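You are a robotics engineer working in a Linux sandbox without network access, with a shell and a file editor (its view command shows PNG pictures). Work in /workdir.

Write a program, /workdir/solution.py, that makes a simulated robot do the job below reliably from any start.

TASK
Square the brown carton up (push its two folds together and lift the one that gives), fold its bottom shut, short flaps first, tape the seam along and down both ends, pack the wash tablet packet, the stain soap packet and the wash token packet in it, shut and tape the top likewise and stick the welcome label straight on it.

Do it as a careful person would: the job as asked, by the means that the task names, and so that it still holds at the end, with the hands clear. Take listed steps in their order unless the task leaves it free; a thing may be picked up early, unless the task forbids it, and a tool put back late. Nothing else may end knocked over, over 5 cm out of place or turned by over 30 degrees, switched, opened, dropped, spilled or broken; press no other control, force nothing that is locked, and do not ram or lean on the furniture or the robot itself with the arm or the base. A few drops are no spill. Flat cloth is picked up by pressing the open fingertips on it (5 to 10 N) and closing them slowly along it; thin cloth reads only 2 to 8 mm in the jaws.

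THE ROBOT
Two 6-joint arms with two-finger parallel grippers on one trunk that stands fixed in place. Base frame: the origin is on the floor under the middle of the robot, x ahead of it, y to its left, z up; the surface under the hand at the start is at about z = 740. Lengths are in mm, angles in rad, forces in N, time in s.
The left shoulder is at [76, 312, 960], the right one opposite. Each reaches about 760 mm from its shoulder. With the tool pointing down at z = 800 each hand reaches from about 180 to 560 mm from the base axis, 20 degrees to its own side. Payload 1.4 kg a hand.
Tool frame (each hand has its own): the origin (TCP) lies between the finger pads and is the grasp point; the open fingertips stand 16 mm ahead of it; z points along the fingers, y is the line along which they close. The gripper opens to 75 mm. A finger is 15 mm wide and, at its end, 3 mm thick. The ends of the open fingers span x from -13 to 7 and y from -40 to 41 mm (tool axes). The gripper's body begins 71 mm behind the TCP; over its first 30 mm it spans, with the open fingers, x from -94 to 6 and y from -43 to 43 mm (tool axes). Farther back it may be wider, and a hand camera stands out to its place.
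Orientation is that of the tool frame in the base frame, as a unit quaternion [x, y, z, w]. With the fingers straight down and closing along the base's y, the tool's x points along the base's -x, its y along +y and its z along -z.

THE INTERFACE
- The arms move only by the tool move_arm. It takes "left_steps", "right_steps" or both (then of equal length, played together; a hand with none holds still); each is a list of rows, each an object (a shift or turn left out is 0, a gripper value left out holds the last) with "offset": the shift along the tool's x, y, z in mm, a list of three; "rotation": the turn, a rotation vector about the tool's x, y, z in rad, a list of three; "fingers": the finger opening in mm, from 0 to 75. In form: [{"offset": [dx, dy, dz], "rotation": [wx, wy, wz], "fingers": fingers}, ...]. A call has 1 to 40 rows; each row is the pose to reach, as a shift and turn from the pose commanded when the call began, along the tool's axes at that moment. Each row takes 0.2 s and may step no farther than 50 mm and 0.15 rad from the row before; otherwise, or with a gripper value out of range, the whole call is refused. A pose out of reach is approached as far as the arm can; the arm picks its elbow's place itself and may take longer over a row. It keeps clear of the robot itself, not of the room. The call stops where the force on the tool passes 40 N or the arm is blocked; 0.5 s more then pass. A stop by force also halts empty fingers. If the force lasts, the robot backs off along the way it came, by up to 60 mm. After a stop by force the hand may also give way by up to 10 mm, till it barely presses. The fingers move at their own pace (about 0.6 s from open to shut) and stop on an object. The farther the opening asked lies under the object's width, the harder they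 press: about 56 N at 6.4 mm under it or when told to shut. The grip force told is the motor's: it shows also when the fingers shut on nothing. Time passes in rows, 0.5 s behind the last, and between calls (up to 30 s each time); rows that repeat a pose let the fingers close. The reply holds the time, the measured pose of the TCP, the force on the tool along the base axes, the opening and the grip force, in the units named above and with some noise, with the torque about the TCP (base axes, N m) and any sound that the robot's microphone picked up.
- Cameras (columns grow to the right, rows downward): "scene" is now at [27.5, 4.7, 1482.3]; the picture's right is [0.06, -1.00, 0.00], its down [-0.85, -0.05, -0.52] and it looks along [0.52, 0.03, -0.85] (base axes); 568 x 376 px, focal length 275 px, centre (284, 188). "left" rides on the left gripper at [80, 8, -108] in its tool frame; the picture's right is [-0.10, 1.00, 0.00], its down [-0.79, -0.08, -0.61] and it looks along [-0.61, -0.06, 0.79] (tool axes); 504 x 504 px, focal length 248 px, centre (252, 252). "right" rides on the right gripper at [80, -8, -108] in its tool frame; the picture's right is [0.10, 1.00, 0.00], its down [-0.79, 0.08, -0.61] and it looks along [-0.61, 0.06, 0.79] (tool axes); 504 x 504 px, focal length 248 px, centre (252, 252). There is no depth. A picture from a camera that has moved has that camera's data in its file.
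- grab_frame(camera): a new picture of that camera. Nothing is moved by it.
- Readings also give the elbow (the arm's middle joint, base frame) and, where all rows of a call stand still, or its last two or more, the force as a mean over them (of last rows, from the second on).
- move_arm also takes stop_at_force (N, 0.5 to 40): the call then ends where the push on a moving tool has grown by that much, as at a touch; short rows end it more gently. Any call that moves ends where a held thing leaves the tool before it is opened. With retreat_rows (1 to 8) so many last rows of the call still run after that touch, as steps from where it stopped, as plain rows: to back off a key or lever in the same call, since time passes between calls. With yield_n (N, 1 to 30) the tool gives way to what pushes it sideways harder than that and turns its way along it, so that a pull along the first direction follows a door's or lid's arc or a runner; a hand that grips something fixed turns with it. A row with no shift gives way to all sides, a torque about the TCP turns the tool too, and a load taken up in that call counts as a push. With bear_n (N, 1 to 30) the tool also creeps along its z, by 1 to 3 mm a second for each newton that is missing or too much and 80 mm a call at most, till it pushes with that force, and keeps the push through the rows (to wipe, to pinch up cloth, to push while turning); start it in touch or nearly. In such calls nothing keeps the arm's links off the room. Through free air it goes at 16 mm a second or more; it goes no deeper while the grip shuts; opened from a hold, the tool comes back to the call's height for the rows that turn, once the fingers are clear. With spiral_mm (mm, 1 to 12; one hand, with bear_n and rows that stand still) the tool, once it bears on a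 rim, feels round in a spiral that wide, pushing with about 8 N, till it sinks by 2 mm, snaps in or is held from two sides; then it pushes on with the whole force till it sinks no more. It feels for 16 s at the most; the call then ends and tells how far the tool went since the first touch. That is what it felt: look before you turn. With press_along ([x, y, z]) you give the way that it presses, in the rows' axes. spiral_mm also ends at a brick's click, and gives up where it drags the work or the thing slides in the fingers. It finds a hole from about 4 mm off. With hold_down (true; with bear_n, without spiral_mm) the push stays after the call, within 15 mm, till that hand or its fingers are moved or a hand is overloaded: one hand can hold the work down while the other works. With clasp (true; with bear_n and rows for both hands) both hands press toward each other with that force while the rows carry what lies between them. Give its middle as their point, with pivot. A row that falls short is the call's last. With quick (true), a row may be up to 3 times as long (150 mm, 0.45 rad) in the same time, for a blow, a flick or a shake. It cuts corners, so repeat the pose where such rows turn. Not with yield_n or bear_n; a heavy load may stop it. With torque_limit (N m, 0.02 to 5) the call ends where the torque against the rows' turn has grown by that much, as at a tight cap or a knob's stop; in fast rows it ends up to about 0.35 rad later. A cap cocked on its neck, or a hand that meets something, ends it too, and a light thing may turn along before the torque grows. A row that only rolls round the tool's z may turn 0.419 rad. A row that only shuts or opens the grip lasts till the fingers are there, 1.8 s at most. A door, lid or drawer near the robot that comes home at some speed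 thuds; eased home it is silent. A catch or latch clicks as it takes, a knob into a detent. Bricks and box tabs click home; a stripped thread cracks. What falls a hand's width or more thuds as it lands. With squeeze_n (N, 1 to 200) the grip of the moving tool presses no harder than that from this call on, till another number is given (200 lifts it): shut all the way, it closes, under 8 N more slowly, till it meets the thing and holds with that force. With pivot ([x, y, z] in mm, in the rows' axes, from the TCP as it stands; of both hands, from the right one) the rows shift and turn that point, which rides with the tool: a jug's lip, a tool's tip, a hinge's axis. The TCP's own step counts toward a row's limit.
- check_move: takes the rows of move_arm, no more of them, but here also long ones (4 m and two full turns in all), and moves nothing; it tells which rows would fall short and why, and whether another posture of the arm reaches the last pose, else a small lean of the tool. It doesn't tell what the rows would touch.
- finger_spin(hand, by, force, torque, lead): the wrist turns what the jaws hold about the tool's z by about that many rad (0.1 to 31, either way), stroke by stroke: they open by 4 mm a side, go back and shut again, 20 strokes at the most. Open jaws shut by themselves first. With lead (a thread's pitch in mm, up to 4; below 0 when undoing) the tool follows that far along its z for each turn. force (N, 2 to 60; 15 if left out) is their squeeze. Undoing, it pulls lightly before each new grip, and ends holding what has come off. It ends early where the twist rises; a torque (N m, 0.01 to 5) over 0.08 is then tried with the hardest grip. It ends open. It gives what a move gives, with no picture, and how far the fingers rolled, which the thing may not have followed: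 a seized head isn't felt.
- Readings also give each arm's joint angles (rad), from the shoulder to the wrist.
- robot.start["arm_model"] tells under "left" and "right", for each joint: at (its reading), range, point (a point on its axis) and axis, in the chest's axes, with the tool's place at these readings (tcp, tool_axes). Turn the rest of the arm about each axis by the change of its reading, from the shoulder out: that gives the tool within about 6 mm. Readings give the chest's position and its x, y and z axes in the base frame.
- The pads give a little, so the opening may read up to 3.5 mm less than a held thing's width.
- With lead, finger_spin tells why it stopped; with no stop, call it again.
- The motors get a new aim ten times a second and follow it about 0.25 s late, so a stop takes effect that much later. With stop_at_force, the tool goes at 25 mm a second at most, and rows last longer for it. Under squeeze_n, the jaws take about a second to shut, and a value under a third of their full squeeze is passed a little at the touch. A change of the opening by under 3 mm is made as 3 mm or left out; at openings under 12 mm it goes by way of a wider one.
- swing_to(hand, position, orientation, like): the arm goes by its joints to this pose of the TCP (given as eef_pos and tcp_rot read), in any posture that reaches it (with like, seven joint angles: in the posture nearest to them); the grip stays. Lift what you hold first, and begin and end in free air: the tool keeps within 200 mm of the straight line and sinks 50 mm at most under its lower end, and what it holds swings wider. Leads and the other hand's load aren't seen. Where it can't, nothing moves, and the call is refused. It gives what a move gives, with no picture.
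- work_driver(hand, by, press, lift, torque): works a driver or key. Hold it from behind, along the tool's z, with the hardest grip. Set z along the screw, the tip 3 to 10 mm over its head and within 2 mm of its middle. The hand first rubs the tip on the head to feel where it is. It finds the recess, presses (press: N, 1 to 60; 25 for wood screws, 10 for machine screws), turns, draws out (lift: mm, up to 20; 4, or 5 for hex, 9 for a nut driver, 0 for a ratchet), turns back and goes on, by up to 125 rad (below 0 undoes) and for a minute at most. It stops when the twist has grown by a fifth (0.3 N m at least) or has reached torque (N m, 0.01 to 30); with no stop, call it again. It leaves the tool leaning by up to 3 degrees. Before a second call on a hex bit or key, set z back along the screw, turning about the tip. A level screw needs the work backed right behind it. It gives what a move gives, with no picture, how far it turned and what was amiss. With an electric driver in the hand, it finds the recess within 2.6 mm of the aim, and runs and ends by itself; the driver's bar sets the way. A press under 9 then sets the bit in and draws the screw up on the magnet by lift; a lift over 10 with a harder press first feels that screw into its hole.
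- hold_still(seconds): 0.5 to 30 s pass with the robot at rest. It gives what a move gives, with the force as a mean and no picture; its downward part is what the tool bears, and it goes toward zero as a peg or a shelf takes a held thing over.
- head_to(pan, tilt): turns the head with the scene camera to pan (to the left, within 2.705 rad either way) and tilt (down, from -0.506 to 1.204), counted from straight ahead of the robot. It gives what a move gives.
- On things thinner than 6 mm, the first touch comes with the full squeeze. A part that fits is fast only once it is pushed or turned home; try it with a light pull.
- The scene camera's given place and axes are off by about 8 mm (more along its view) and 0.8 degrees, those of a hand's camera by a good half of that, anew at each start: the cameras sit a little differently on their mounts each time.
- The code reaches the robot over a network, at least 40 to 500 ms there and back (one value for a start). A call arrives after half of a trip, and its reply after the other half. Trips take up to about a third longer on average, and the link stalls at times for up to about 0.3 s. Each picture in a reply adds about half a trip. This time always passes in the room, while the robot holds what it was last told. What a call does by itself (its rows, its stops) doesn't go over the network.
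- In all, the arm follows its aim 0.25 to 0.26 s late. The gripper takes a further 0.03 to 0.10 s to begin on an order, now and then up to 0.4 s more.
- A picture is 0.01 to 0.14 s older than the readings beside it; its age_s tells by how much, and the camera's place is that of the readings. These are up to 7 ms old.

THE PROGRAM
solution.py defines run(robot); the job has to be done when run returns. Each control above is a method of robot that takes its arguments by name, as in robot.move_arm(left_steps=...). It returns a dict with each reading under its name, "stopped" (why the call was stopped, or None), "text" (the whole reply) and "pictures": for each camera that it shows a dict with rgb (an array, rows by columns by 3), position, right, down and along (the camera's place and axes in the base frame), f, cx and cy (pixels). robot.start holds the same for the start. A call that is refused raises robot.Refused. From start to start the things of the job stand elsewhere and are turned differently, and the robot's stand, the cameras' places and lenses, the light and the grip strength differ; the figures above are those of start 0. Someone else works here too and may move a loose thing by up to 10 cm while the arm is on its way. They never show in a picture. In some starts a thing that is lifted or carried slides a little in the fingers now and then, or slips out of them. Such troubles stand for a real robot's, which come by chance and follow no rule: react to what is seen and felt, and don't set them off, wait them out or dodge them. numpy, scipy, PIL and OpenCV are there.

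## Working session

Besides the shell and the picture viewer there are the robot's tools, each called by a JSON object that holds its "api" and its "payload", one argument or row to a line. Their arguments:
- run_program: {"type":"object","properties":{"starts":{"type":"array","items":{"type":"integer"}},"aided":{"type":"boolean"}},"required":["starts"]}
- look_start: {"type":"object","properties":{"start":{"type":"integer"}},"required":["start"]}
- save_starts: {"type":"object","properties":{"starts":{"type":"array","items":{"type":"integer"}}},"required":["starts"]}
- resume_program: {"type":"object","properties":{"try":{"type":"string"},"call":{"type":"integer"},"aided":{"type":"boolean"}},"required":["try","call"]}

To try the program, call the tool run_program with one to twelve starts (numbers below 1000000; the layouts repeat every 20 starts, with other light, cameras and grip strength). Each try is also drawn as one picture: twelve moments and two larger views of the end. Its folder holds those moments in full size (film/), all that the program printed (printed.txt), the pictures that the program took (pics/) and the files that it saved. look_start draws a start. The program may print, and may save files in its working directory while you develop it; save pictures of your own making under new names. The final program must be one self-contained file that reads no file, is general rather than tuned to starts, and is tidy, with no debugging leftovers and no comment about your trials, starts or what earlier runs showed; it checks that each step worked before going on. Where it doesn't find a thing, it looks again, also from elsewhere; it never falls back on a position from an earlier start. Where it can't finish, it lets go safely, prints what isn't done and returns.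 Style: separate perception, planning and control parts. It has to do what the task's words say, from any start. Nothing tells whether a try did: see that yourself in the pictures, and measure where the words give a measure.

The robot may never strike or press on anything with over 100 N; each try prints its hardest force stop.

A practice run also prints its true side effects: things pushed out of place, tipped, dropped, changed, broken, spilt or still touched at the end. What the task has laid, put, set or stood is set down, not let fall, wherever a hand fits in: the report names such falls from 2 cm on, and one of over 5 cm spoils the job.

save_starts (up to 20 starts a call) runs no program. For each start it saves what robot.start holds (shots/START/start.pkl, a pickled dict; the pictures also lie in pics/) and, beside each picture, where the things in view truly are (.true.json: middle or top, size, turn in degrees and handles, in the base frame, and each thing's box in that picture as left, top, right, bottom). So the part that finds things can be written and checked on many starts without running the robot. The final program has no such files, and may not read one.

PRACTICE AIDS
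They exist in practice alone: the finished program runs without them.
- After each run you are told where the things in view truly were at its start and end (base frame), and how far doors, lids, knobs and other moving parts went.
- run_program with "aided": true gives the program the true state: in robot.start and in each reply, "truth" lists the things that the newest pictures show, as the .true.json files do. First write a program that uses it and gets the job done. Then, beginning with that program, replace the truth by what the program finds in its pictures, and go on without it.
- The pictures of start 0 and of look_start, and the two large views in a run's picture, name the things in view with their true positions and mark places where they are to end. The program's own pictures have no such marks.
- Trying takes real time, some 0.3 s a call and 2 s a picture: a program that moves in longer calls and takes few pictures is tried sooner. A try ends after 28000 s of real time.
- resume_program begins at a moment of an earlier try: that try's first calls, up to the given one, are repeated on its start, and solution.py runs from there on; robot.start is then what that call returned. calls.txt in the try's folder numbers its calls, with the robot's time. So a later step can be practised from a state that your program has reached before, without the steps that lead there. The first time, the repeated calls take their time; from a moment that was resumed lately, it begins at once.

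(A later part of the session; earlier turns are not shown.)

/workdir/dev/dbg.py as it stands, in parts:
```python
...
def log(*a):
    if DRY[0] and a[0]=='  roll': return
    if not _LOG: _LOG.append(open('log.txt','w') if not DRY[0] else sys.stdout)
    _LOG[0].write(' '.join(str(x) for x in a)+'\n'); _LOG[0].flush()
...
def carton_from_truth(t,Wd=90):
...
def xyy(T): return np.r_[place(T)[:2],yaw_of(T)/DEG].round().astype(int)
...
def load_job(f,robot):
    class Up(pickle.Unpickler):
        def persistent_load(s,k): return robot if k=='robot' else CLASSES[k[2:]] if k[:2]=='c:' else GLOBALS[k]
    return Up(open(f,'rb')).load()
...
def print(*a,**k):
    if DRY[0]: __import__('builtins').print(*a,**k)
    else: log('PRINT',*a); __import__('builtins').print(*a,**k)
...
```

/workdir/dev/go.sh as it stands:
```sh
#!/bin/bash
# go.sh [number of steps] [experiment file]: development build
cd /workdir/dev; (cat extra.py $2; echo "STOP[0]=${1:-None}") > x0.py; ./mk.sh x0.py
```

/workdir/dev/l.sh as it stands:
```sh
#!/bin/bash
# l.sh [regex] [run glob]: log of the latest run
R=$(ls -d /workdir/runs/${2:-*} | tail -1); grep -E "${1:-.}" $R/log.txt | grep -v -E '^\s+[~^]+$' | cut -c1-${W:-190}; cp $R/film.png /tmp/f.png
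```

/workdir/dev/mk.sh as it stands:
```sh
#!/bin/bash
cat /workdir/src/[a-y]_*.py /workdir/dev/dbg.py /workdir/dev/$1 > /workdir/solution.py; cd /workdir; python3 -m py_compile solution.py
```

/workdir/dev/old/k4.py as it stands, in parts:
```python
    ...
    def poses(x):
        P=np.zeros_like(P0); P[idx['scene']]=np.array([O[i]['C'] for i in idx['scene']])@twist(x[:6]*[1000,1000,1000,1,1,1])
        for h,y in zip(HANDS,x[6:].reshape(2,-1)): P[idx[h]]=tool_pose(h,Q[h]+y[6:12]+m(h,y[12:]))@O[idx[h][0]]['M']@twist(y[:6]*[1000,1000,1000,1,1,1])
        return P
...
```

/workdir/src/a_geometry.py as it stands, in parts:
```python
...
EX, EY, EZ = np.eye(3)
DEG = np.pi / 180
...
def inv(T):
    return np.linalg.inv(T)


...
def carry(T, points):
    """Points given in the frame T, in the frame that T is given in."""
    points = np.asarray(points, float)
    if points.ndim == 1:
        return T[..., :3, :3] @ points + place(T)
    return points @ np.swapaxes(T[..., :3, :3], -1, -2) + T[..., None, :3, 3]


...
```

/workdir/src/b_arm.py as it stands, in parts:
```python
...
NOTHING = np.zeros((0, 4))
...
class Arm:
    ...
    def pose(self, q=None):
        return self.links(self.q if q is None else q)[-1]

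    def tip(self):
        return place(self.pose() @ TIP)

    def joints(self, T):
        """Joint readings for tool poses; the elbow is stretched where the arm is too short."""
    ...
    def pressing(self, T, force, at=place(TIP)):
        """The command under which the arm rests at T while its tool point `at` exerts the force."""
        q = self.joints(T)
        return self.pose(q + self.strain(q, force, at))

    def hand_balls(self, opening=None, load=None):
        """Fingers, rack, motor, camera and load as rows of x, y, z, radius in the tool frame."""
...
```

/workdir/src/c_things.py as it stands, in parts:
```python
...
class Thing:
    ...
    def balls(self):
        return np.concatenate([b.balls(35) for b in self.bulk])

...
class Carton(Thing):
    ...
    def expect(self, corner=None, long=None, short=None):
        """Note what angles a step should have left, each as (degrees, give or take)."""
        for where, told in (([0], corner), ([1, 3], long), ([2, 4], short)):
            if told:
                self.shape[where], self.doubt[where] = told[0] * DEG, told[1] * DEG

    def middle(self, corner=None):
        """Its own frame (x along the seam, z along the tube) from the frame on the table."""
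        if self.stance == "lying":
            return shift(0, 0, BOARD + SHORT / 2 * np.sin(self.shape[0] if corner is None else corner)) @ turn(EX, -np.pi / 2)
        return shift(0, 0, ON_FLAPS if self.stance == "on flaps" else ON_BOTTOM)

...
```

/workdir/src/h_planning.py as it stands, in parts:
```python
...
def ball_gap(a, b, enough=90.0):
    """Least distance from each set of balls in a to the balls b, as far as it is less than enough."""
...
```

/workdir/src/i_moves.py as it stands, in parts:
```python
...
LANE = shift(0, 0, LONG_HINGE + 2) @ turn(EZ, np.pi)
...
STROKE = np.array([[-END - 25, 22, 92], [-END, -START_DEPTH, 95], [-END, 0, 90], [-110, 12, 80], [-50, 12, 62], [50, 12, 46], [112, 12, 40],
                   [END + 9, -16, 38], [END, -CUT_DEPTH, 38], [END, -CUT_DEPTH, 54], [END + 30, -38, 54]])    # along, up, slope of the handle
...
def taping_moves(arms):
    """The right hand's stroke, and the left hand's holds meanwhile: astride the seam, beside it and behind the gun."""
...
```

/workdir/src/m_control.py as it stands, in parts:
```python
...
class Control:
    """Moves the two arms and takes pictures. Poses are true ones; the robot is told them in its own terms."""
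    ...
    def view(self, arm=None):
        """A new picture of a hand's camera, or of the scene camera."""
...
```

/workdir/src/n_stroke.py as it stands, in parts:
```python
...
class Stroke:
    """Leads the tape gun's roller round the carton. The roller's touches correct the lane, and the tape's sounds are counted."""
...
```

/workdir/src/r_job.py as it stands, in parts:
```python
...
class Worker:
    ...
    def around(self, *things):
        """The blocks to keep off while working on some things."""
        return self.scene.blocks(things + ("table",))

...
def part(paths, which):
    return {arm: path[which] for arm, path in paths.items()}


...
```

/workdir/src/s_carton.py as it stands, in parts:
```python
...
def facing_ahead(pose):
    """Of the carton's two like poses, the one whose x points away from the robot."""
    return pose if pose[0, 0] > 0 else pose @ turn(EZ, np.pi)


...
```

```bash
cd /workdir/dev; for r in 061_start12 090_start13 090_start14; do echo == $r; W=150 ./l.sh . $r | awk '/STEP (clasp|flip)/{f++} f' | grep -E "STEP|box|SEE| l \[" | head -26 | cut -c1-110; done; sed -n '/^def load_job/,$p' dbg.py | cut -c1-220
```

```text
== 061_start12
== 090_start13
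STEP clasp  
   #261 t439 l [299 127 863] lag [1 1 1] F [0 1 1] w 0.0 m0.27
      box [334 -21 -84] z817 tilt0 up90 W79 
SEE #265 carton 1.82 [337 -19 -85] [78  0  0  0  0] err [ 3.1  1.9 -0.2] z817 W79 
   #266 t447 l [298 117 817] lag [-1  0  1] F [0 0 0] w 0.0 m0.28
   #267 t449 l [301  92 818] lag [1 1 1] F [0 3 1] w 0.0 m0.32
      box [334 -18 -85] z818 tilt0 up90 W79 
   #268 t450 l [301  88 819] lag [ 1  1 -1] F [0 4 0] w 0.0 m0.31
      box [331 -21 -86] z831 tilt7 up91 W67 
   #269 t455 l [321  93 936] lag [ 0 -1  0] F [-2 -1  1] w 0.0 m0.25
      box [325 -15 -66] z867 tilt1 up179 W65 
   #270 t457 l [322  94 896] lag [1 0 0] F [-1 -2  1] w 0.0 m0.25
      box [325 -14 -66] z866 tilt0 up180 W65 
   #271 t460 l [324 124 895] lag [-1 -1  3] F [-1 -1  1] w 0.0 m0.26
   #272 t461 l [324 134 937] lag [-1 -1 -1] F [ 1  1 -2] w 0.0 m0.27
   #273 t466 l [ 294  298 1014] lag [-1 -1 -2] F [ 0 -2 -1] w 0.0 m0.20
SEE #278 carton 1.78 [329 -13 -66] [114   5  -1   0   2] err [ 3.8  1.3 -0.1] z866 W65 
==== STEP fold the bottom shut #279
STEP turn_by_flap 
   #281 t481 l [ 261  -50 1025] lag [-2  1  1] F [ 2 -2  1] w 49.8 m0.46
      box [325 -15 -66] z866 tilt0 up180 W65 
SEE #283 carton 1.84 [330 -14 -66] [116   4  -1  -1   3] err [4.2 0.9 0. ] z866 W65 
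   #284 t484 l [263 -52 967] lag [ 0 -1 -1] F [ 0 -1  0] w 49.8 m0.58
   #285 t486 l [264 -52 968] lag [1 0 0] F [0 0 0] w 2.6 m0.58
      box [322 -14 -66] z867 tilt1 up179 W66 
   #286 t488 l [251 -25 968] lag [ 1 -1 -3] F [-1  1 -1] w 2.6 m0.61
== 090_start14
STEP clasp  
   #140 t236 l [300 124 862] lag [4 2 0] F [ 2  2 -1] w 0.0 m0.26
      box [315 -27 -95] z817 tilt0 up90 W79 
SEE #144 carton 1.59 [311 -28 -97] [79  0  0  0  0] err [-4.6 -1.1 -2.2] z817 W79 
   #145 t242 l [301 113 818] lag [0 0 1] F [-1  0  1] w 0.0 m0.26
   #146 t243 l [299  91 815] lag [ 1  3 -2] F [-2  0  1] w 0.0 m0.26
      box [316 -26 -95] z817 tilt0 up90 W79 
   #147 t245 l [300  90 816] lag [ 5  7 -8] F [1 9 0] w 0.0 m0.26
      box [317 -26 -95] z818 tilt0 up90 W81 
   #148 t249 l [318 108 936] lag [ 1  0 -1] F [1 0 1] w 0.0 m0.24
      box [325   6 -85] z894 tilt41 up130 W65 
   #149 t252 l [317 108 896] lag [ 0 -1  0] F [1 1 0] w 0.0 m0.24
      box [342  10 -86] z860 tilt17 up104 W64 FT=2
   #150 t254 l [320 138 893] lag [ 0 -1  1] F [-1 -1  0] w 0.0 m0.27
      box [340  19 -88] z816 tilt0 up90 W73 
   #151 t256 l [321 149 936] lag [-1  0 -1] F [ 0 -1  0] w 0.0 m0.29
   #152 t260 l [ 305  299 1009] lag [ 0 -1 -1] F [ 1 -1  0] w 0.0 m0.26
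SEE #157 carton 1.87 [335  21 -88] [72  0 -3 -2 -1] err [-4.9  1.7  0. ] z816 W73 
STEP recover
   #158 t268 l [ 304  300 1009] lag [-1  1  0] F [1 0 0] w 20.0 m0.25
SEE #162 carton 1.87 [335  21 -88] [72  1 -3 -2  0] err [-4.7  1.9  0. ] z816 W73 
STEP clasp  
   #164 t274 l [302 169 860] lag [-2  0  1] F [1 2 0] w 0.0 m0.28
SEE #168 carton 1.82 [333  20 -88] [72  3 -1 -1  1] err [-7.   1.1  0.5] z816 W73 
   #169 t280 l [300 160 814] lag [-1  1  0] F [0 0 1] w 0.0 m0.26
   #170 t282 l [300 134 813] lag [-2  2 -1] F [ 0  2 -1] w 0.0 m0.26
def load_job(f,robot):
    class Up(pickle.Unpickler):
        def persistent_load(s,k): return robot if k=='robot' else CLASSES[k[2:]] if k[:2]=='c:' else GLOBALS[k]
    return Up(open(f,'rb')).load()
def save_job(job,name):
    if DRY[0]: return
    job.control.reply={k:v for k,v in job.control.reply.items() if k not in('pictures','arm_model')}
    Pk(open('ck_%s_%d.pkl'%(name,CALLS[0]),'wb')).dump((job,CALLS[0],job.control.robot.known)); log('CK',name,CALLS[0])
def begin(robot):
    """a new job, or the one saved at the moment that is resumed"""
    robot=Spy(robot); r=robot.start
    if r['time']<1: return Job(robot),None
    st=os.getcwd().split('_')[-1]
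    C=[]
    for f in sorted(glob.glob('/workdir/runs/*_%s/ck_*.pkl'%st),key=os.path.getmtime)[::-1][:120]:
        try: job,n,known=load_job(f,robot)
        except Exception as e: continue
        p=job.control.reply; d=sum(np.linalg.norm(np.subtract(p[k],r[k])) for k in('left_eef_pos','right_eef_pos'))
        C.append((round(abs(p['time']-r['time'])/1.5)+round(d/1.5),len(C),f,p['time'],d))
    log('time',r['time'],[(c[0],c[3],round(c[4],1)) for c in sorted(C)[:3]])
    f=min(C)[2]; job,n,known=load_job(f,robot); CALLS[0]=n; robot.known={**known,**robot.known}; log('RESUMED',f); job.control.note(r)
    return job,os.path.basename(f)[3:].rsplit('_',1)[0]
def print(*a,**k):
    if DRY[0]: __import__('builtins').print(*a,**k)
    else: log('PRINT',*a); __import__('builtins').print(*a,**k)
def _stepped(name,ck):
    f=getattr(Job,name)
    def g(s,*a):
        if not DRY[0]: log('STEP',name,*[getattr(x,'name','') for x in a])
        r=f(s,*a)
        if ck: checkpoint(s,name)
        return r
    setattr(Job,name,g)
def checkpoint(job,name):
    if not DRY[0]: job.control.note(job.control.robot.hold_still(seconds=.5)); v=job.eyes.views; job.eyes.views=[]; save_job(job,name); job.eyes.views=v
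for n in 'slide_flat true_up fold_short_flaps fold_long_flap fetch_gun turn_by_flap move_shut peel_label'.split(): _stepped(n,1)
for n in 'lift_fold tip_up clasp park drag_packet carry_low hold_flaps_down lay_strip put_back lower_in lay_label smooth_label recover'.split(): _stepped(n,0)
_roll=Stroke.roll
def _r(s,along,up,slope,push=(0,0),**k):
    n=len(s.control.sounds)
    try: _roll(s,along,up,slope,push,**k)
    finally: log('  roll',s.at(),np.round((along,up,slope)),push,s.control.sounds[n:])
Stroke.roll=_r
_T=Trouble.__init__
def _ti(s,*a):
    import traceback
    _T(s,*a)
    if not DRY[0] or os.environ.get('V'): log('RAISE',*a,' < '.join('%s:%d'%(f.name,f.lineno) for f in traceback.extract_stack()[-2::-1] if f.name not in('g','_logged','_upd','_r'))[:150])
Trouble.__init__=_ti
STOP=[None]; AFTER={}
def run(robot):
    job,done=begin(robot); steps=job.steps(); job.eyes.views=[]
    job.n=getattr(job,'n',0)
    while job.n<len(steps):
        name=steps[job.n][0]; log('==== STEP',name,'#%d'%CALLS[0]); t0=time.process_time()
        def step(f=steps[job.n][1]):
            try: f()
            except Trouble: raise
            except Exception as e:
                import traceback; log('FAIL',name,''.join(traceback.format_exception(e)[-6:])); raise
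        try:
            if not job.attempt(name,step): break
            if name in AFTER: AFTER[name](job)
        except Exception as e:
            import traceback; log('FAIL',name,''.join(traceback.format_exception(e)[-6:])); return
        job.n+=1; checkpoint(job,'%d-%s'%(job.n,name.split()[0])); log('   cpu %.0f'%(time.process_time()-t0))
        if job.n==STOP[0]: return
    job.withdraw(); print('Not done: '+steps[job.n][0] if job.n<len(steps) else 'Done.')
    job.control.view(); log('FINAL',{k:(v['centre'],v.get('yaw')) for k,v in job.control.robot.truth.items() if 'label' in k or 'packet' in k or 'gun' in k or k=='carton'})
```

```bash
cd /workdir/dev; cat > e1.py <<'E'
_follow=Control.follow
def _fine(s,paths,step=20.0,spin=0.1,fingers=None,**k):
    n=np.shape(next(iter(paths.values())))
    if len(paths)==2 and len(n)==3 and n[0]>8:
        for i in range(n[0]):
            _follow(s,part(paths,i),step,spin,fingers,**k)
            T=carton_from_truth(s.robot.truth)[0]
            if T is not None: log('   tips in box',*[carry(inv(T),a.tip()) for a in s.arms],'pitch',np.arctan2(T[0,2],T[2,2])/DEG)
            if i in(2,5): s.view()
    else: _follow(s,paths,step,spin,fingers,**k)
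Control.follow=_fine
E
./go.sh 7 e1.py; W=170 ./l.sh . 094_start10 | awk '/CK fetch_gun/{f++} f' | grep -v -E "held err" | grep -B7 -A1 -E "^RAISE" | cut -c1-150| head -50
```

```text
  roll [-128.9   -4.7    5.1] [-125.   -2.   90.] (0, 0) []
   #432 t641 r [ 581   33 1125] lag [ 2 -2  1] F [-1  0 -6] w 21.9 m0.34
  roll [-121.    -2.4   20.1] [-123.   17.   90.] (0, 0) []
   #433 t644 r [ 539   45 1129] lag [ 2 -1 16] F [ 7  2 -2] w 21.9 m0.47
  roll [-101.8   -2.8   22.5] [-102   15   82] (0, -1) []
   #434 t646 r [ 532   46 1126] lag [ 4  1 53] F [ 1 -1  2] w 21.9 m0.48
  roll [-94.3   1.2  20. ] [-101   12   80] (0, -6.0) []
RAISE the tape does not stick lay_strip:2552 < tape_seam:2487 < step:2912 < attempt:2681 < run:2917 < <module>:74 < _run_code:88 < _run_module_as_main
PRINT Trouble (tape the bottom): the tape does not stick.
--
  roll [106.8   0.9  14.8] [106.  12.  41.] (0, -6.0) ['rip']
   #517 t805 l [446 110 952] lag [-2 -1 -4] F [-5  0 -2] w 0.0 m0.39
   #518 t809 l [431  59 957] lag [-1  0 -3] F [-2  2 -1] w 0.0 m0.30
   #519 t811 l [432  59 918] lag [ 0  0 -1] F [ 2 -2  3] w 0.0 m0.38
   #520 t813 l [430  58 914] lag [ 37 -15  55] F [ 1 -1 17] w 0.0 m0.39
   #521 t816 r [ 215  137 1081] lag [ 3 -1  3] F [ 0  0 -1] w 21.9 m0.65
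   HALT right hand out of reach, approached as far as the arm can: row 12 (row 12: the arm would meet the other arm; short by 5.0 mm and 0.017 rad) ga
RAISE a move ended early: right hand out of reach, approached as far as the arm can: row 12 (row 12: the arm would meet the other arm; short by 5.0 mm
  roll [115.6  -2.7  13.7] [113.  13.  40.] (0, 0) []
--
  roll [108.5   0.8  15.3] [106.  12.  41.] (0, -6.0) []
   #597 t972 l [444 106 953] lag [-1 -1 -3] F [0 1 0] w 0.0 m0.41
   #598 t976 l [430  55 959] lag [0 0 0] F [1 0 1] w 0.0 m0.29
   #599 t977 l [431  55 919] lag [1 0 0] F [ 1 -1  2] w 0.0 m0.37
   #600 t980 l [428  52 914] lag [ 35 -16  54] F [ 0  0 18] w 0.0 m0.39
   #601 t983 r [ 211  132 1082] lag [ 1 -2  0] F [ 0 -1 -4] w 21.9 m0.63
   HALT right hand out of reach, approached as far as the arm can: row 12 (row 12: the arm would meet the other arm; short by 7.0 mm and 0.017 rad) ga
RAISE a move ended early: right hand out of reach, approached as far as the arm can: row 12 (row 12: the arm would meet the other arm; short by 7.0 mm
  roll [115.8  -0.7  13.4] [113.  13.  40.] (0, 0) []
--
   #680 t1144 l [427  54 956] lag [ 0  1 -3] F [-3  4 -3] w 0.0 m0.30
   #681 t1146 l [429  53 919] lag [1 0 0] F [ 2 -2  1] w 0.0 m0.38
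      box [433  44 -16] z867 tilt0 up180 W87 BB=90 FB=90 LB=90
   #682 t1149 l [426  51 914] lag [ 35 -16  54] F [-2  2 17] w 0.0 m0.39
      box [433  45 -16] z867 tilt0 up180 W87 BB=90 FB=90 LB=90
   #683 t1152 r [ 209  130 1082] lag [ 1 -2 -2] F [ 1  0 -5] w 21.9 m0.62
   HALT right hand out of reach, approached as far as the arm can: row 12 (row 12: the arm would meet the other arm; short by 8.0 mm and 0.035 rad) ga
RAISE a move ended early: right hand out of reach, approached as far as the arm can: row 12 (row 12: the arm would meet the other arm; short by 8.0 mm
  roll [116.4  -1.5  13.6] [113.  13.  40.] (0, 0) []
```

{"api": "resume_program", "payload": {
  "try": "094_start17",
  "call": 484,
  "aided": true
}}

```text
start 17: the program ran to its end; ended at 811 s after 31 calls; force stops 0; side effects: none; picture: runs/095_start17/film.png
truly, at the start (base frame, mm): brown carton middle [419.0, 190.0, 742.0], turned -68.0 degrees; wash tablet packet middle [661.0, 489.0, 758.0], turned -91.0 degrees; brown carton inside top [378.0, 173.0, 818.0], turned -68.0 degrees; stain soap packet middle [718.0, 378.0, 755.0], turned 92.0 degrees; wash token packet middle [619.0, 268.0, 755.0], turned 148.0 degrees; welcome label middle [607.0, -177.0, 815.0], turned -66.0 degrees; brown carton back bottom flap middle [394.0, 18.0, 751.0], turned to 0.0 degrees (shut 90.0, open 0.0); brown carton left wall middle [406.0, 223.0, 748.0], turned to 2.0 degrees (shut 90.0, open 0.0); brown carton left bottom flap middle [327.0, 190.0, 748.0], turned to 0.0 degrees (shut 90.0, open 0.0); brown carton front bottom flap middle [337.0, 156.0, 742.0], turned to 0.0 degrees (shut 90.0, open 0.0); brown carton left top flap middle [484.0, 255.0, 748.0], turned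 to 0.0 degrees (shut 90.0, open 0.0); brown carton back wall middle [476.0, 51.0, 751.0], turned to 178.0 degrees (shut 90.0, open 0.0); brown carton front top flap middle [501.0, 224.0, 742.0], turned to 0.0 degrees (shut 90.0, open 0.0); brown carton back top flap middle [558.0, 85.0, 751.0], turned to 0.0 degrees (shut 90.0, open 0.0); label feeder middle [631.0, -167.0, 777.0], turned -66.0 degrees
truly, at the end (base frame, mm): brown carton middle [423.0, -38.0, 792.0], turned -180.0 degrees; wash tablet packet middle [468.0, 530.0, 758.0], turned -93.0 degrees; brown carton inside top [422.0, 39.0, 748.0], turned -180.0 degrees; stain soap packet middle [367.0, 392.0, 755.0], turned 94.0 degrees; wash token packet middle [508.0, 411.0, 755.0], turned 150.0 degrees; welcome label middle [607.0, -177.0, 815.0], turned -66.0 degrees; brown carton back top flap middle [415.0, 115.0, 881.0], turned to 0.7 degrees (shut 90.0, open 0.0); brown carton right top flap middle [308.0, 38.0, 877.0], turned to 0.8 degrees (shut 90.0, open 0.0); brown carton back wall middle [415.0, 116.0, 792.0], turned to 92.6 degrees (shut 90.0, open 0.0); brown carton front top flap middle [423.0, -38.0, 881.0], turned to 0.2 degrees (shut 90.0, open 0.0); red tape gun middle [496.0, -402.0, 769.0], turned -108.0 degrees; brown carton right wall middle [307.0, 38.0, 792.0], turned to 87.4 degrees (shut 90.0, open 0.0); brown carton left top flap middle [530.0, 40.0, 877.0], turned to 0.8 degrees (shut 90.0, open 0.0); brown carton back bottom flap middle [416.0, 78.0, 742.0], turned to 90.3 degrees (shut 90.0, open 0.0); brown carton left wall middle [531.0, 40.0, 792.0], turned to 87.4 degrees (shut 90.0, open 0.0); brown carton left bottom flap middle [493.0, 38.0, 746.0], turned to 90.0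 degrees (shut 90.0, open 0.0)
truly, parts that move: brown carton back bottom flap turns from 90 (shut) to 0 (open) degrees: 0 at the start, -1.8 to 90.4 on the way, 90.3 at the end; brown carton left wall turns from 90 (shut) to 0 (open) degrees: 2 at the start, 2 to 135 on the way, 87.4 at the end; brown carton left bottom flap turns from 90 (shut) to 0 (open) degrees: 0 at the start, 0 to 157.8 on the way, 90 at the end; brown carton front bottom flap turns from 90 (shut) to 0 (open) degrees: 0 at the start, -0.3 to 90.3 on the way, 90.2 at the end; brown carton left top flap turns from 90 (shut) to 0 (open) degrees: 0 at the start, 0 to 5.1 on the way, 0.8 at the end; brown carton back wall turns from 90 (shut) to 0 (open) degrees: 178 at the start, 45 to 178 on the way, 92.6 at the end; brown carton front top flap turns from 90 (shut) to 0 (open) degrees: 0 at the start, -5.4 to 3 on the way, 0.2 at the end; brown carton back top flap turns from 90 (shut) to 0 (open) degrees: 0 at the start, -2.3 to 4.6 on the way, 0.7 at the end
```

```bash
cd /workdir/dev; W=130 ./l.sh . | grep -v -E "^   #.* r \[" | head -60;  W=250 ./l.sh 'HALT.*other arm' 094_start10 | cut -c140-;  W=150 ./l.sh . 094_start10 | awk '/CK fetch_gun/{f++} f==1' | grep -E "roll|SEE|box|held" | head -34
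```

```text
time 756.6 [(0, 756.6, np.float64(0.3)), (249, 537.9, np.float64(154.4)), (250, 536.7, np.float64(154.4))]
RESUMED /workdir/runs/094_start17/ck_move_shut_484.pkl
==== STEP turn the carton over #484
STEP clasp  
   #486 t761 l [434 160 885] lag [-2  1  0] F [-3 -2  0] w 0.0 m0.30
      box [432  39  -6] z866 tilt0 up180 W87 BB=90 FB=90 LB=90
SEE #490 carton 1.58 [425  42  -4] [91 89 93 84 90] err [-7.1  3.3  2.1] z866 W87 BB=90 FB=90 LB=90
   #491 t769 l [433 150 841] lag [0 4 1] F [-1  0  1] w 0.0 m0.29
      box [432  39  -7] z866 tilt0 up180 W87 BB=90 FB=90 LB=90
   #492 t770 l [432 146 838] lag [-1  4 -2] F [1 0 0] w 0.0 m0.27
   #493 t771 l [431 123 837] lag [ 0  3 -3] F [1 1 0] w 0.0 m0.27
      box [431  38  -6] z866 tilt0 up180 W87 BB=90 FB=90 LB=90
   #494 t774 l [430 121 843] lag [  7  24 -16] F [-2  7  0] w 0.0 m0.25
      box [431  38  -6] z867 tilt1 up179 W87 BB=90 FB=90 LB=90
   #495 t776 l [430 121 895] lag [  7  25 -19] F [ 2  7 -2] w 0.0 m0.26
      box [430  37  -6] z913 tilt4 up176 W87 BB=90 FB=90 LB=90
   tips in box [ -8.4 -81.8  24.6] [-5.4 75.6 15.1] pitch 179.58945207826605
   #496 t777 l [431 121 919] lag [ 10  24 -14] F [-5  4 -1] w 0.0 m0.25
      box [436  36  -5] z931 tilt21 up159 W87 BB=90 FB=90 LB=90
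   tips in box [ -7.5 -80.8  27.4] [-7.8 76.6 15.5] pitch -161.5235404130069
   #497 t779 l [429 121 919] lag [  9  23 -14] F [ 2  9 -1] w 0.0 m0.25
      box [442  37  -3] z930 tilt39 up141 W87 BB=90 FB=90 LB=90
   tips in box [ -6.2 -80.6  28.9] [-8.6 76.3 19.8] pitch -141.67835592831574
   #499 t781 l [428 121 918] lag [  9  21 -12] F [1 8 0] w 0.0 m0.25
      box [448  38  -1] z927 tilt32 up122 W87 BB=90 FB=90 LB=90
   tips in box [ -4.2 -80.9  30. ] [-6.4 75.8 25.8] pitch -121.95444053466801
   #500 t782 l [426 121 917] lag [  7  18 -11] F [0 9 0] w 0.0 m0.26
      box [453  38   6] z920 tilt12 up102 W87 BB=90 FB=90 LB=90
   tips in box [ -1.9 -81.4  30.7] [-6.6 74.7 30.2] pitch -102.13228549677893
   #501 t784 l [422 120 916] lag [  4  16 -10] F [-3  5  0] w 0.0 m0.26
      box [457  39 163] z908 tilt8 up82 W87 BB=90 FB=90 LB=90
   tips in box [  0.3 -82.4  30.1] [-6.3 73.2 38.8] pitch -82.18600432601136
   #503 t786 l [423 121 917] lag [ 6 16 -8] F [ 2  9 -1] w 0.0 m0.26
      box [439  40 175] z889 tilt38 up38 W87 BB=90 FB=90 RB=90
   tips in box [  1.3 -82.1  26.5] [-6.1 74.  36.2] pitch -37.38159660053699
   #504 t788 l [424 123 915] lag [ 8 17 -8] F [-1  7 -2] w 0.0 m0.26
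      box [429  41 176] z888 tilt18 up18 W87 BB=90 FB=90 RB=90
   tips in box [  2.2 -83.3  24.8] [-4.4 74.3 33.2] pitch -17.574928402477646
   #505 t789 l [422 123 908] lag [  7  17 -10] F [0 9 0] w 0.0 m0.26
      box [419  39 177] z886 tilt2 up2 W87 BB=90 FB=90 RB=90
   tips in box [  2.1 -83.4  22.9] [-4.3 74.7 31. ] pitch 1.5678182884439378
   #506 t791 l [422 123 884] lag [ 8 17 -5] F [1 9 0] w 0.0 m0.23
      box [412  41 177] z863 tilt19 up19 W87 BB=90 FB=90 RB=90
   tips in box [  2.3 -82.9  20.3] [-3.9 75.4 28.9] pitch 19.123928518391526
   #507 t794 l [420 123 829] lag [ 6 17 -5] F [-1  7  0] w 0.0 m0.24
      box [419  40 178] z806 tilt7 up7 W87 BB=90 FB=90 RB=90
   #508 t797 l [420 148 828] lag [0 2 2] F [ 2  1 -2] w 0.0 m0.27
      box [ 419   39 -180] z792 tilt0 up0 W87 BB=90 FB=90 RB=90
   #509 t798 l [419 157 869] lag [-2  1 -3] F [-1 -1 -1] w 0.0 m0.28
   #510 t804 l [ 309  302 1014] lag [1 0 1] F [1 2 1] w 0.0 m0.27
SEE #514 carton 1.76 [414  43   0] [87 -1  2  0  0] err [-5.1  3.8 -0.8] z792 W87 BB=90 LB=90
CK 7-turn 515
   cpu 3
017 rad) gap 28
7 rad) gap 18
7 rad) gap 17
017 rad) gap 30
7 rad) gap 19
7 rad) gap 21
035 rad) gap 30
7 rad) gap 17
      box [439  48 -15] z866 tilt0 up180 W87 BB=47 FB=47 LB=90 RB=90
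SEE #409 carton 1.86 [432  49 -15] [92 44 91 45 88] err [-6.8  1.2  0.4] z866 W87 BB=47 FB=47 LB=90 RB=90
      box [439  47 -15] z866 tilt0 up180 W87 BB=49 FB=48 LB=90 RB=90
      box [438  47 -15] z866 tilt0 up180 W87 BB=74 FB=73 LB=90 RB=90
      box [438  47 -15] z866 tilt0 up180 W87 BB=90 FB=90 LB=90 RB=90
SEE #416 carton 1.75 [429  49 -15] [93 89 91 87 88] err [-9.3  2.1 -0.2] z866 W87 BB=90 FB=90 LB=90 RB=90
      held err [ 8.2 10.  -4. ] yaw 92.0 tilt 97
      held err [ 8.1  9.7 -3.7] yaw 91.0 tilt 97
  roll [-151.8    1.5   26.1] [-150.   22.   92.] (0, 0) []
      held err [ 8.3 10.8 -4.1] yaw 90.0 tilt 98
  roll [-153.     1.3   26.4] [-150.   22.   92.] (0, 0) []
      held err [ 7.7 10.5 -3.2] yaw 106.0 tilt 98
  roll [-145.2   -2.9  -27.9] [-145.  -33.   95.] (0, 0) []
      held err [ 6.2 12.7 -3.3] yaw 110.0 tilt 97
  roll [-145.    -0.2  -32.3] [-145.  -33.   95.] (0, 0) []
      held err [10.4  7.1 -3.9] yaw 111.0 tilt 97
  roll [-131.     1.7  -41.3] [-125.  -33.   95.] (2.5, 0) []
      held err [10.9  7.4 -2.2] yaw 110.0 tilt 97
  roll [-130.4    0.2  -31.7] [-125.  -33.   95.] (4, 0) []
      held err [11.7  6.9 -3.8] yaw 110.0 tilt 97
  roll [-129.3    0.   -31. ] [-125.  -33.   95.] (5, 0) []
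      held err [11.9  6.9 -3.4] yaw 110.0 tilt 97
  roll [-128.     0.4  -35.4] [-125.  -33.   95.] (6, 0) []
      held err [13.6  5.2 -3.7] yaw 109.0 tilt 97
  roll [-125.7    0.6  -35.9] [-125.  -33.   95.] (7, 0) []
      box [438  48 -15] z867 tilt0 up180 W87 BB=90 FB=90 LB=90 RB=90
      held err [13.3  5.2 -4.3] yaw 105.0 tilt 97
  roll [-121.8    1.9  -30.8] [-125.  -22.   94.] (7.5, 0) []
      box [436  48 -15] z868 tilt1 up179 W87 BB=90 FB=90 LB=90 RB=90
      held err [13.5  6.  -3.9] yaw 86.0 tilt 97
  roll [-119.5    3.   -16.9] [-125.  -13.   92.] (7.5, 0) []
      box [435  49 -15] z869 tilt1 up179 W87 BB=90 FB=90 LB=90 RB=90
      held err [14.1  5.9 -2.9] yaw 74.0 tilt 97
  roll [-117.7    1.    -7.1] [-125.   -5.   91.] (7.5, 0) []
```

```bash
cd /workdir/dev; grep -n "gap\|held err" dbg.py | cut -c1-260; for r in 094_start10 094_start17 093_start15 093_start16; do W=150 ./l.sh . $r | awk '/STEP lay_strip/{f=1} f&&/held err/{print; f=0}'; done; ls ../runs/094_start10/*fetch*; cat > t_gap2.py <<'E'
from base import *
for f in sorted(glob.glob('/workdir/runs/094_start1*/ck_fetch_gun*')):
    job=load_job(f,None)[0]; L,R=job.arms; car=job.carton; car.expect(long=(89,2))
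    P=facing_ahead(job.scene.poses[car])@car.middle(); print(f,xyy(P))
    st=Stroke(job.control,P@LANE); behind=taping_moves(job.arms)[3]
    G=R.balls(R.joints(st.pose(*STROKE[-5:].T)),R.hand_balls(22,NOTHING))
    path=behind.path(P,job.around(car))
    for T in (path[1],L.pressing(path[1],-20*EZ)):
        B=L.balls(L.joints(T),behind.hand)
        D=np.linalg.norm(B[:,None,:3]-G[0][None,:,:3],axis=-1)-B[:,None,3]-G[0][None,:,3]; i,j=np.unravel_index(D.argmin(),D.shape); print([round(ball_gap(B,g)) for g in G],' left ball',i-len(B),B[i].round(),'right',j-len(G[0]),G[0][j].round(), L.joints(T).round(2))
E
python3 t_gap2.py 2>&1 | sed 's/np.float64//g;s/np.int64//g'
```

```text
20:    if s.halted: log('   HALT',s.halted,'gap %.0f'%ball_gap(s.left.balls(),s.right.balls()))
25:          if t: log('      held err',np.subtract(t['centre'],place(a.pose()@inv(a.grip))),'yaw',t['yaw'],'tilt',t.get('tilt'))
81:            P=np.array([s.P[h]]+[s.P[h]@shift(r['offset'])@turn(r['rotation'],1.) for r in rows]); d,a=gap_between(P[:-1],P[1:])
      held err [ 8.2 10.  -4. ] yaw 92.0 tilt 97
      held err [ 6.6  1.5 -2.1] yaw 176.0 tilt 89
      held err [ 6.3  6.1 -2. ] yaw 103.0 tilt 94
      held err [ 7.2  5.4 -2.9] yaw 99.0 tilt 94
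      held err [ 2.3 -3.9  0.3] yaw 164.0 tilt 90
      held err [ 6.8  4.2 -0.2] yaw 172.0 tilt 89
      held err [ 8.2  5.5 -1.1] yaw 111.0 tilt 92
      held err [ 5.8  3.8 -0.3] yaw 159.0 tilt 90
      held err [6.6 3.1 0.1] yaw 159.0 tilt 90
      held err [5.1 3.5 0.1] yaw 135.0 tilt 91
      held err [4.3 3.6 2.6] yaw 146.0 tilt 90
      held err [4.3 1.7 0.9] yaw 156.0 tilt 90
      held err [4.9 2.7 0.4] yaw 148.0 tilt 90
../runs/094_start10/ck_fetch_gun_406.pkl
../runs/094_start10/ck_fetch_gun_473.pkl
../runs/094_start10/ck_fetch_gun_554.pkl
../runs/094_start10/ck_fetch_gun_636.pkl
/workdir/runs/094_start10/ck_fetch_gun_406.pkl [432  47 -15]
[64, 67, 83, 75, 73]  left ball -1 [ 176.  213. 1138.   40.] right -172 [ 207.  125. 1092.    0.] [ 0.7  0.6  1.2  1.   1.7 -0.4]
[44, 53, 68, 62, 57]  left ball -1 [ 190.  202. 1124.   40.] right -180 [ 215.  131. 1087.    0.] [ 0.7  0.7  1.3  1.1  1.6 -0.4]
/workdir/runs/094_start10/ck_fetch_gun_473.pkl [432  51 -16]
[62, 64, 80, 72, 70]  left ball -1 [ 174.  215. 1139.   40.] right -172 [ 208.  131. 1093.    0.] [ 0.7  0.6  1.3  1.   1.7 -0.4]
[42, 49, 65, 60, 55]  left ball -1 [ 189.  204. 1126.   40.] right -180 [ 216.  137. 1088.    0.] [ 0.7  0.7  1.3  1.1  1.6 -0.4]
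/workdir/runs/094_start10/ck_fetch_gun_554.pkl [428  47 -16]
[62, 65, 81, 74, 71]  left ball -1 [ 173.  214. 1139.   40.] right -172 [ 204.  128. 1093.    0.] [ 0.7  0.6  1.2  1.   1.7 -0.4]
[42, 50, 66, 62, 56]  left ball -1 [ 188.  203. 1126.   40.] right -179 [ 214.  133. 1090.    0.] [ 0.7  0.7  1.3  1.1  1.6 -0.4]
/workdir/runs/094_start10/ck_fetch_gun_636.pkl [426  46 -16]
[64, 66, 82, 75, 72]  left ball -1 [ 173.  214. 1140.   40.] right -172 [ 202.  126. 1093.    0.] [ 0.7  0.6  1.3  1.   1.7 -0.4]
[44, 51, 67, 63, 57]  left ball -1 [ 187.  203. 1127.   40.] right -179 [ 212.  132. 1090.    0.] [ 0.7  0.7  1.3  1.1  1.6 -0.4]
/workdir/runs/094_start17/ck_fetch_gun_388.pkl [432  51 -19]
[80, 78, 90, 90, 84]  left ball -2 [ 152.  255. 1104.   40.] right -169 [ 196.  148. 1071.    0.] [0.5 0.5 1.4 0.9 1.6 1.8]
[63, 63, 79, 76, 69]  left ball -1 [ 192.  234. 1135.   40.] right -180 [ 221.  148. 1087.    0.] [0.5 0.6 1.5 1.1 1.7 1.7]
```

```bash
cd /workdir; wc -l src/*.py; cat dev/go.sh 2>/dev/null || cat go.sh; ls dev; ls runs | tail -8
```

```text
   147 src/a_geometry.py
   131 src/b_arm.py
   142 src/c_things.py
   181 src/d_outlines.py
    72 src/e_calibration.py
   193 src/f_finders.py
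    53 src/g_checks.py
   251 src/h_planning.py
   291 src/i_moves.py
   118 src/j_stations.py
   181 src/m_control.py
    80 src/n_stroke.py
   102 src/p_eyes.py
   120 src/r_job.py
   353 src/s_carton.py
    61 src/t_packets.py
    92 src/u_tape.py
    88 src/v_label.py
    78 src/w_run.py
  2734 total
#!/bin/bash
# go.sh [number of steps] [experiment file]: development build
cd /workdir/dev; (cat extra.py $2; echo "STOP[0]=${1:-None}") > x0.py; ./mk.sh x0.py
base.py
c1.py
crop.py
d.sh
dbg.py
e1.py
ed.py
extra.py
g1.py
g2.py
ge.sh
go.sh
k
k1.py
k2.py
l.sh
last.sh
lay.py
mk.sh
mont.py
old
p1.py
p2.py
p3.py
p4.py
r.sh
sq_stats.py
steps.bak
steps.txt
t.py
t9.py
t_gap.py
t_gap2.py
t_gap3.py
t_gun.py
t_gun2.py
t_gun3.py
t_rg.py
t_tip.py
v1.py
v2.py
v3.py
v4.py
v5.py
v6.py
v7.py
v8.py
v9.py
x0.py
x1.py
092_start11
092_start15
093_start15
093_start16
093_start17
094_start10
094_start17
095_start17
```

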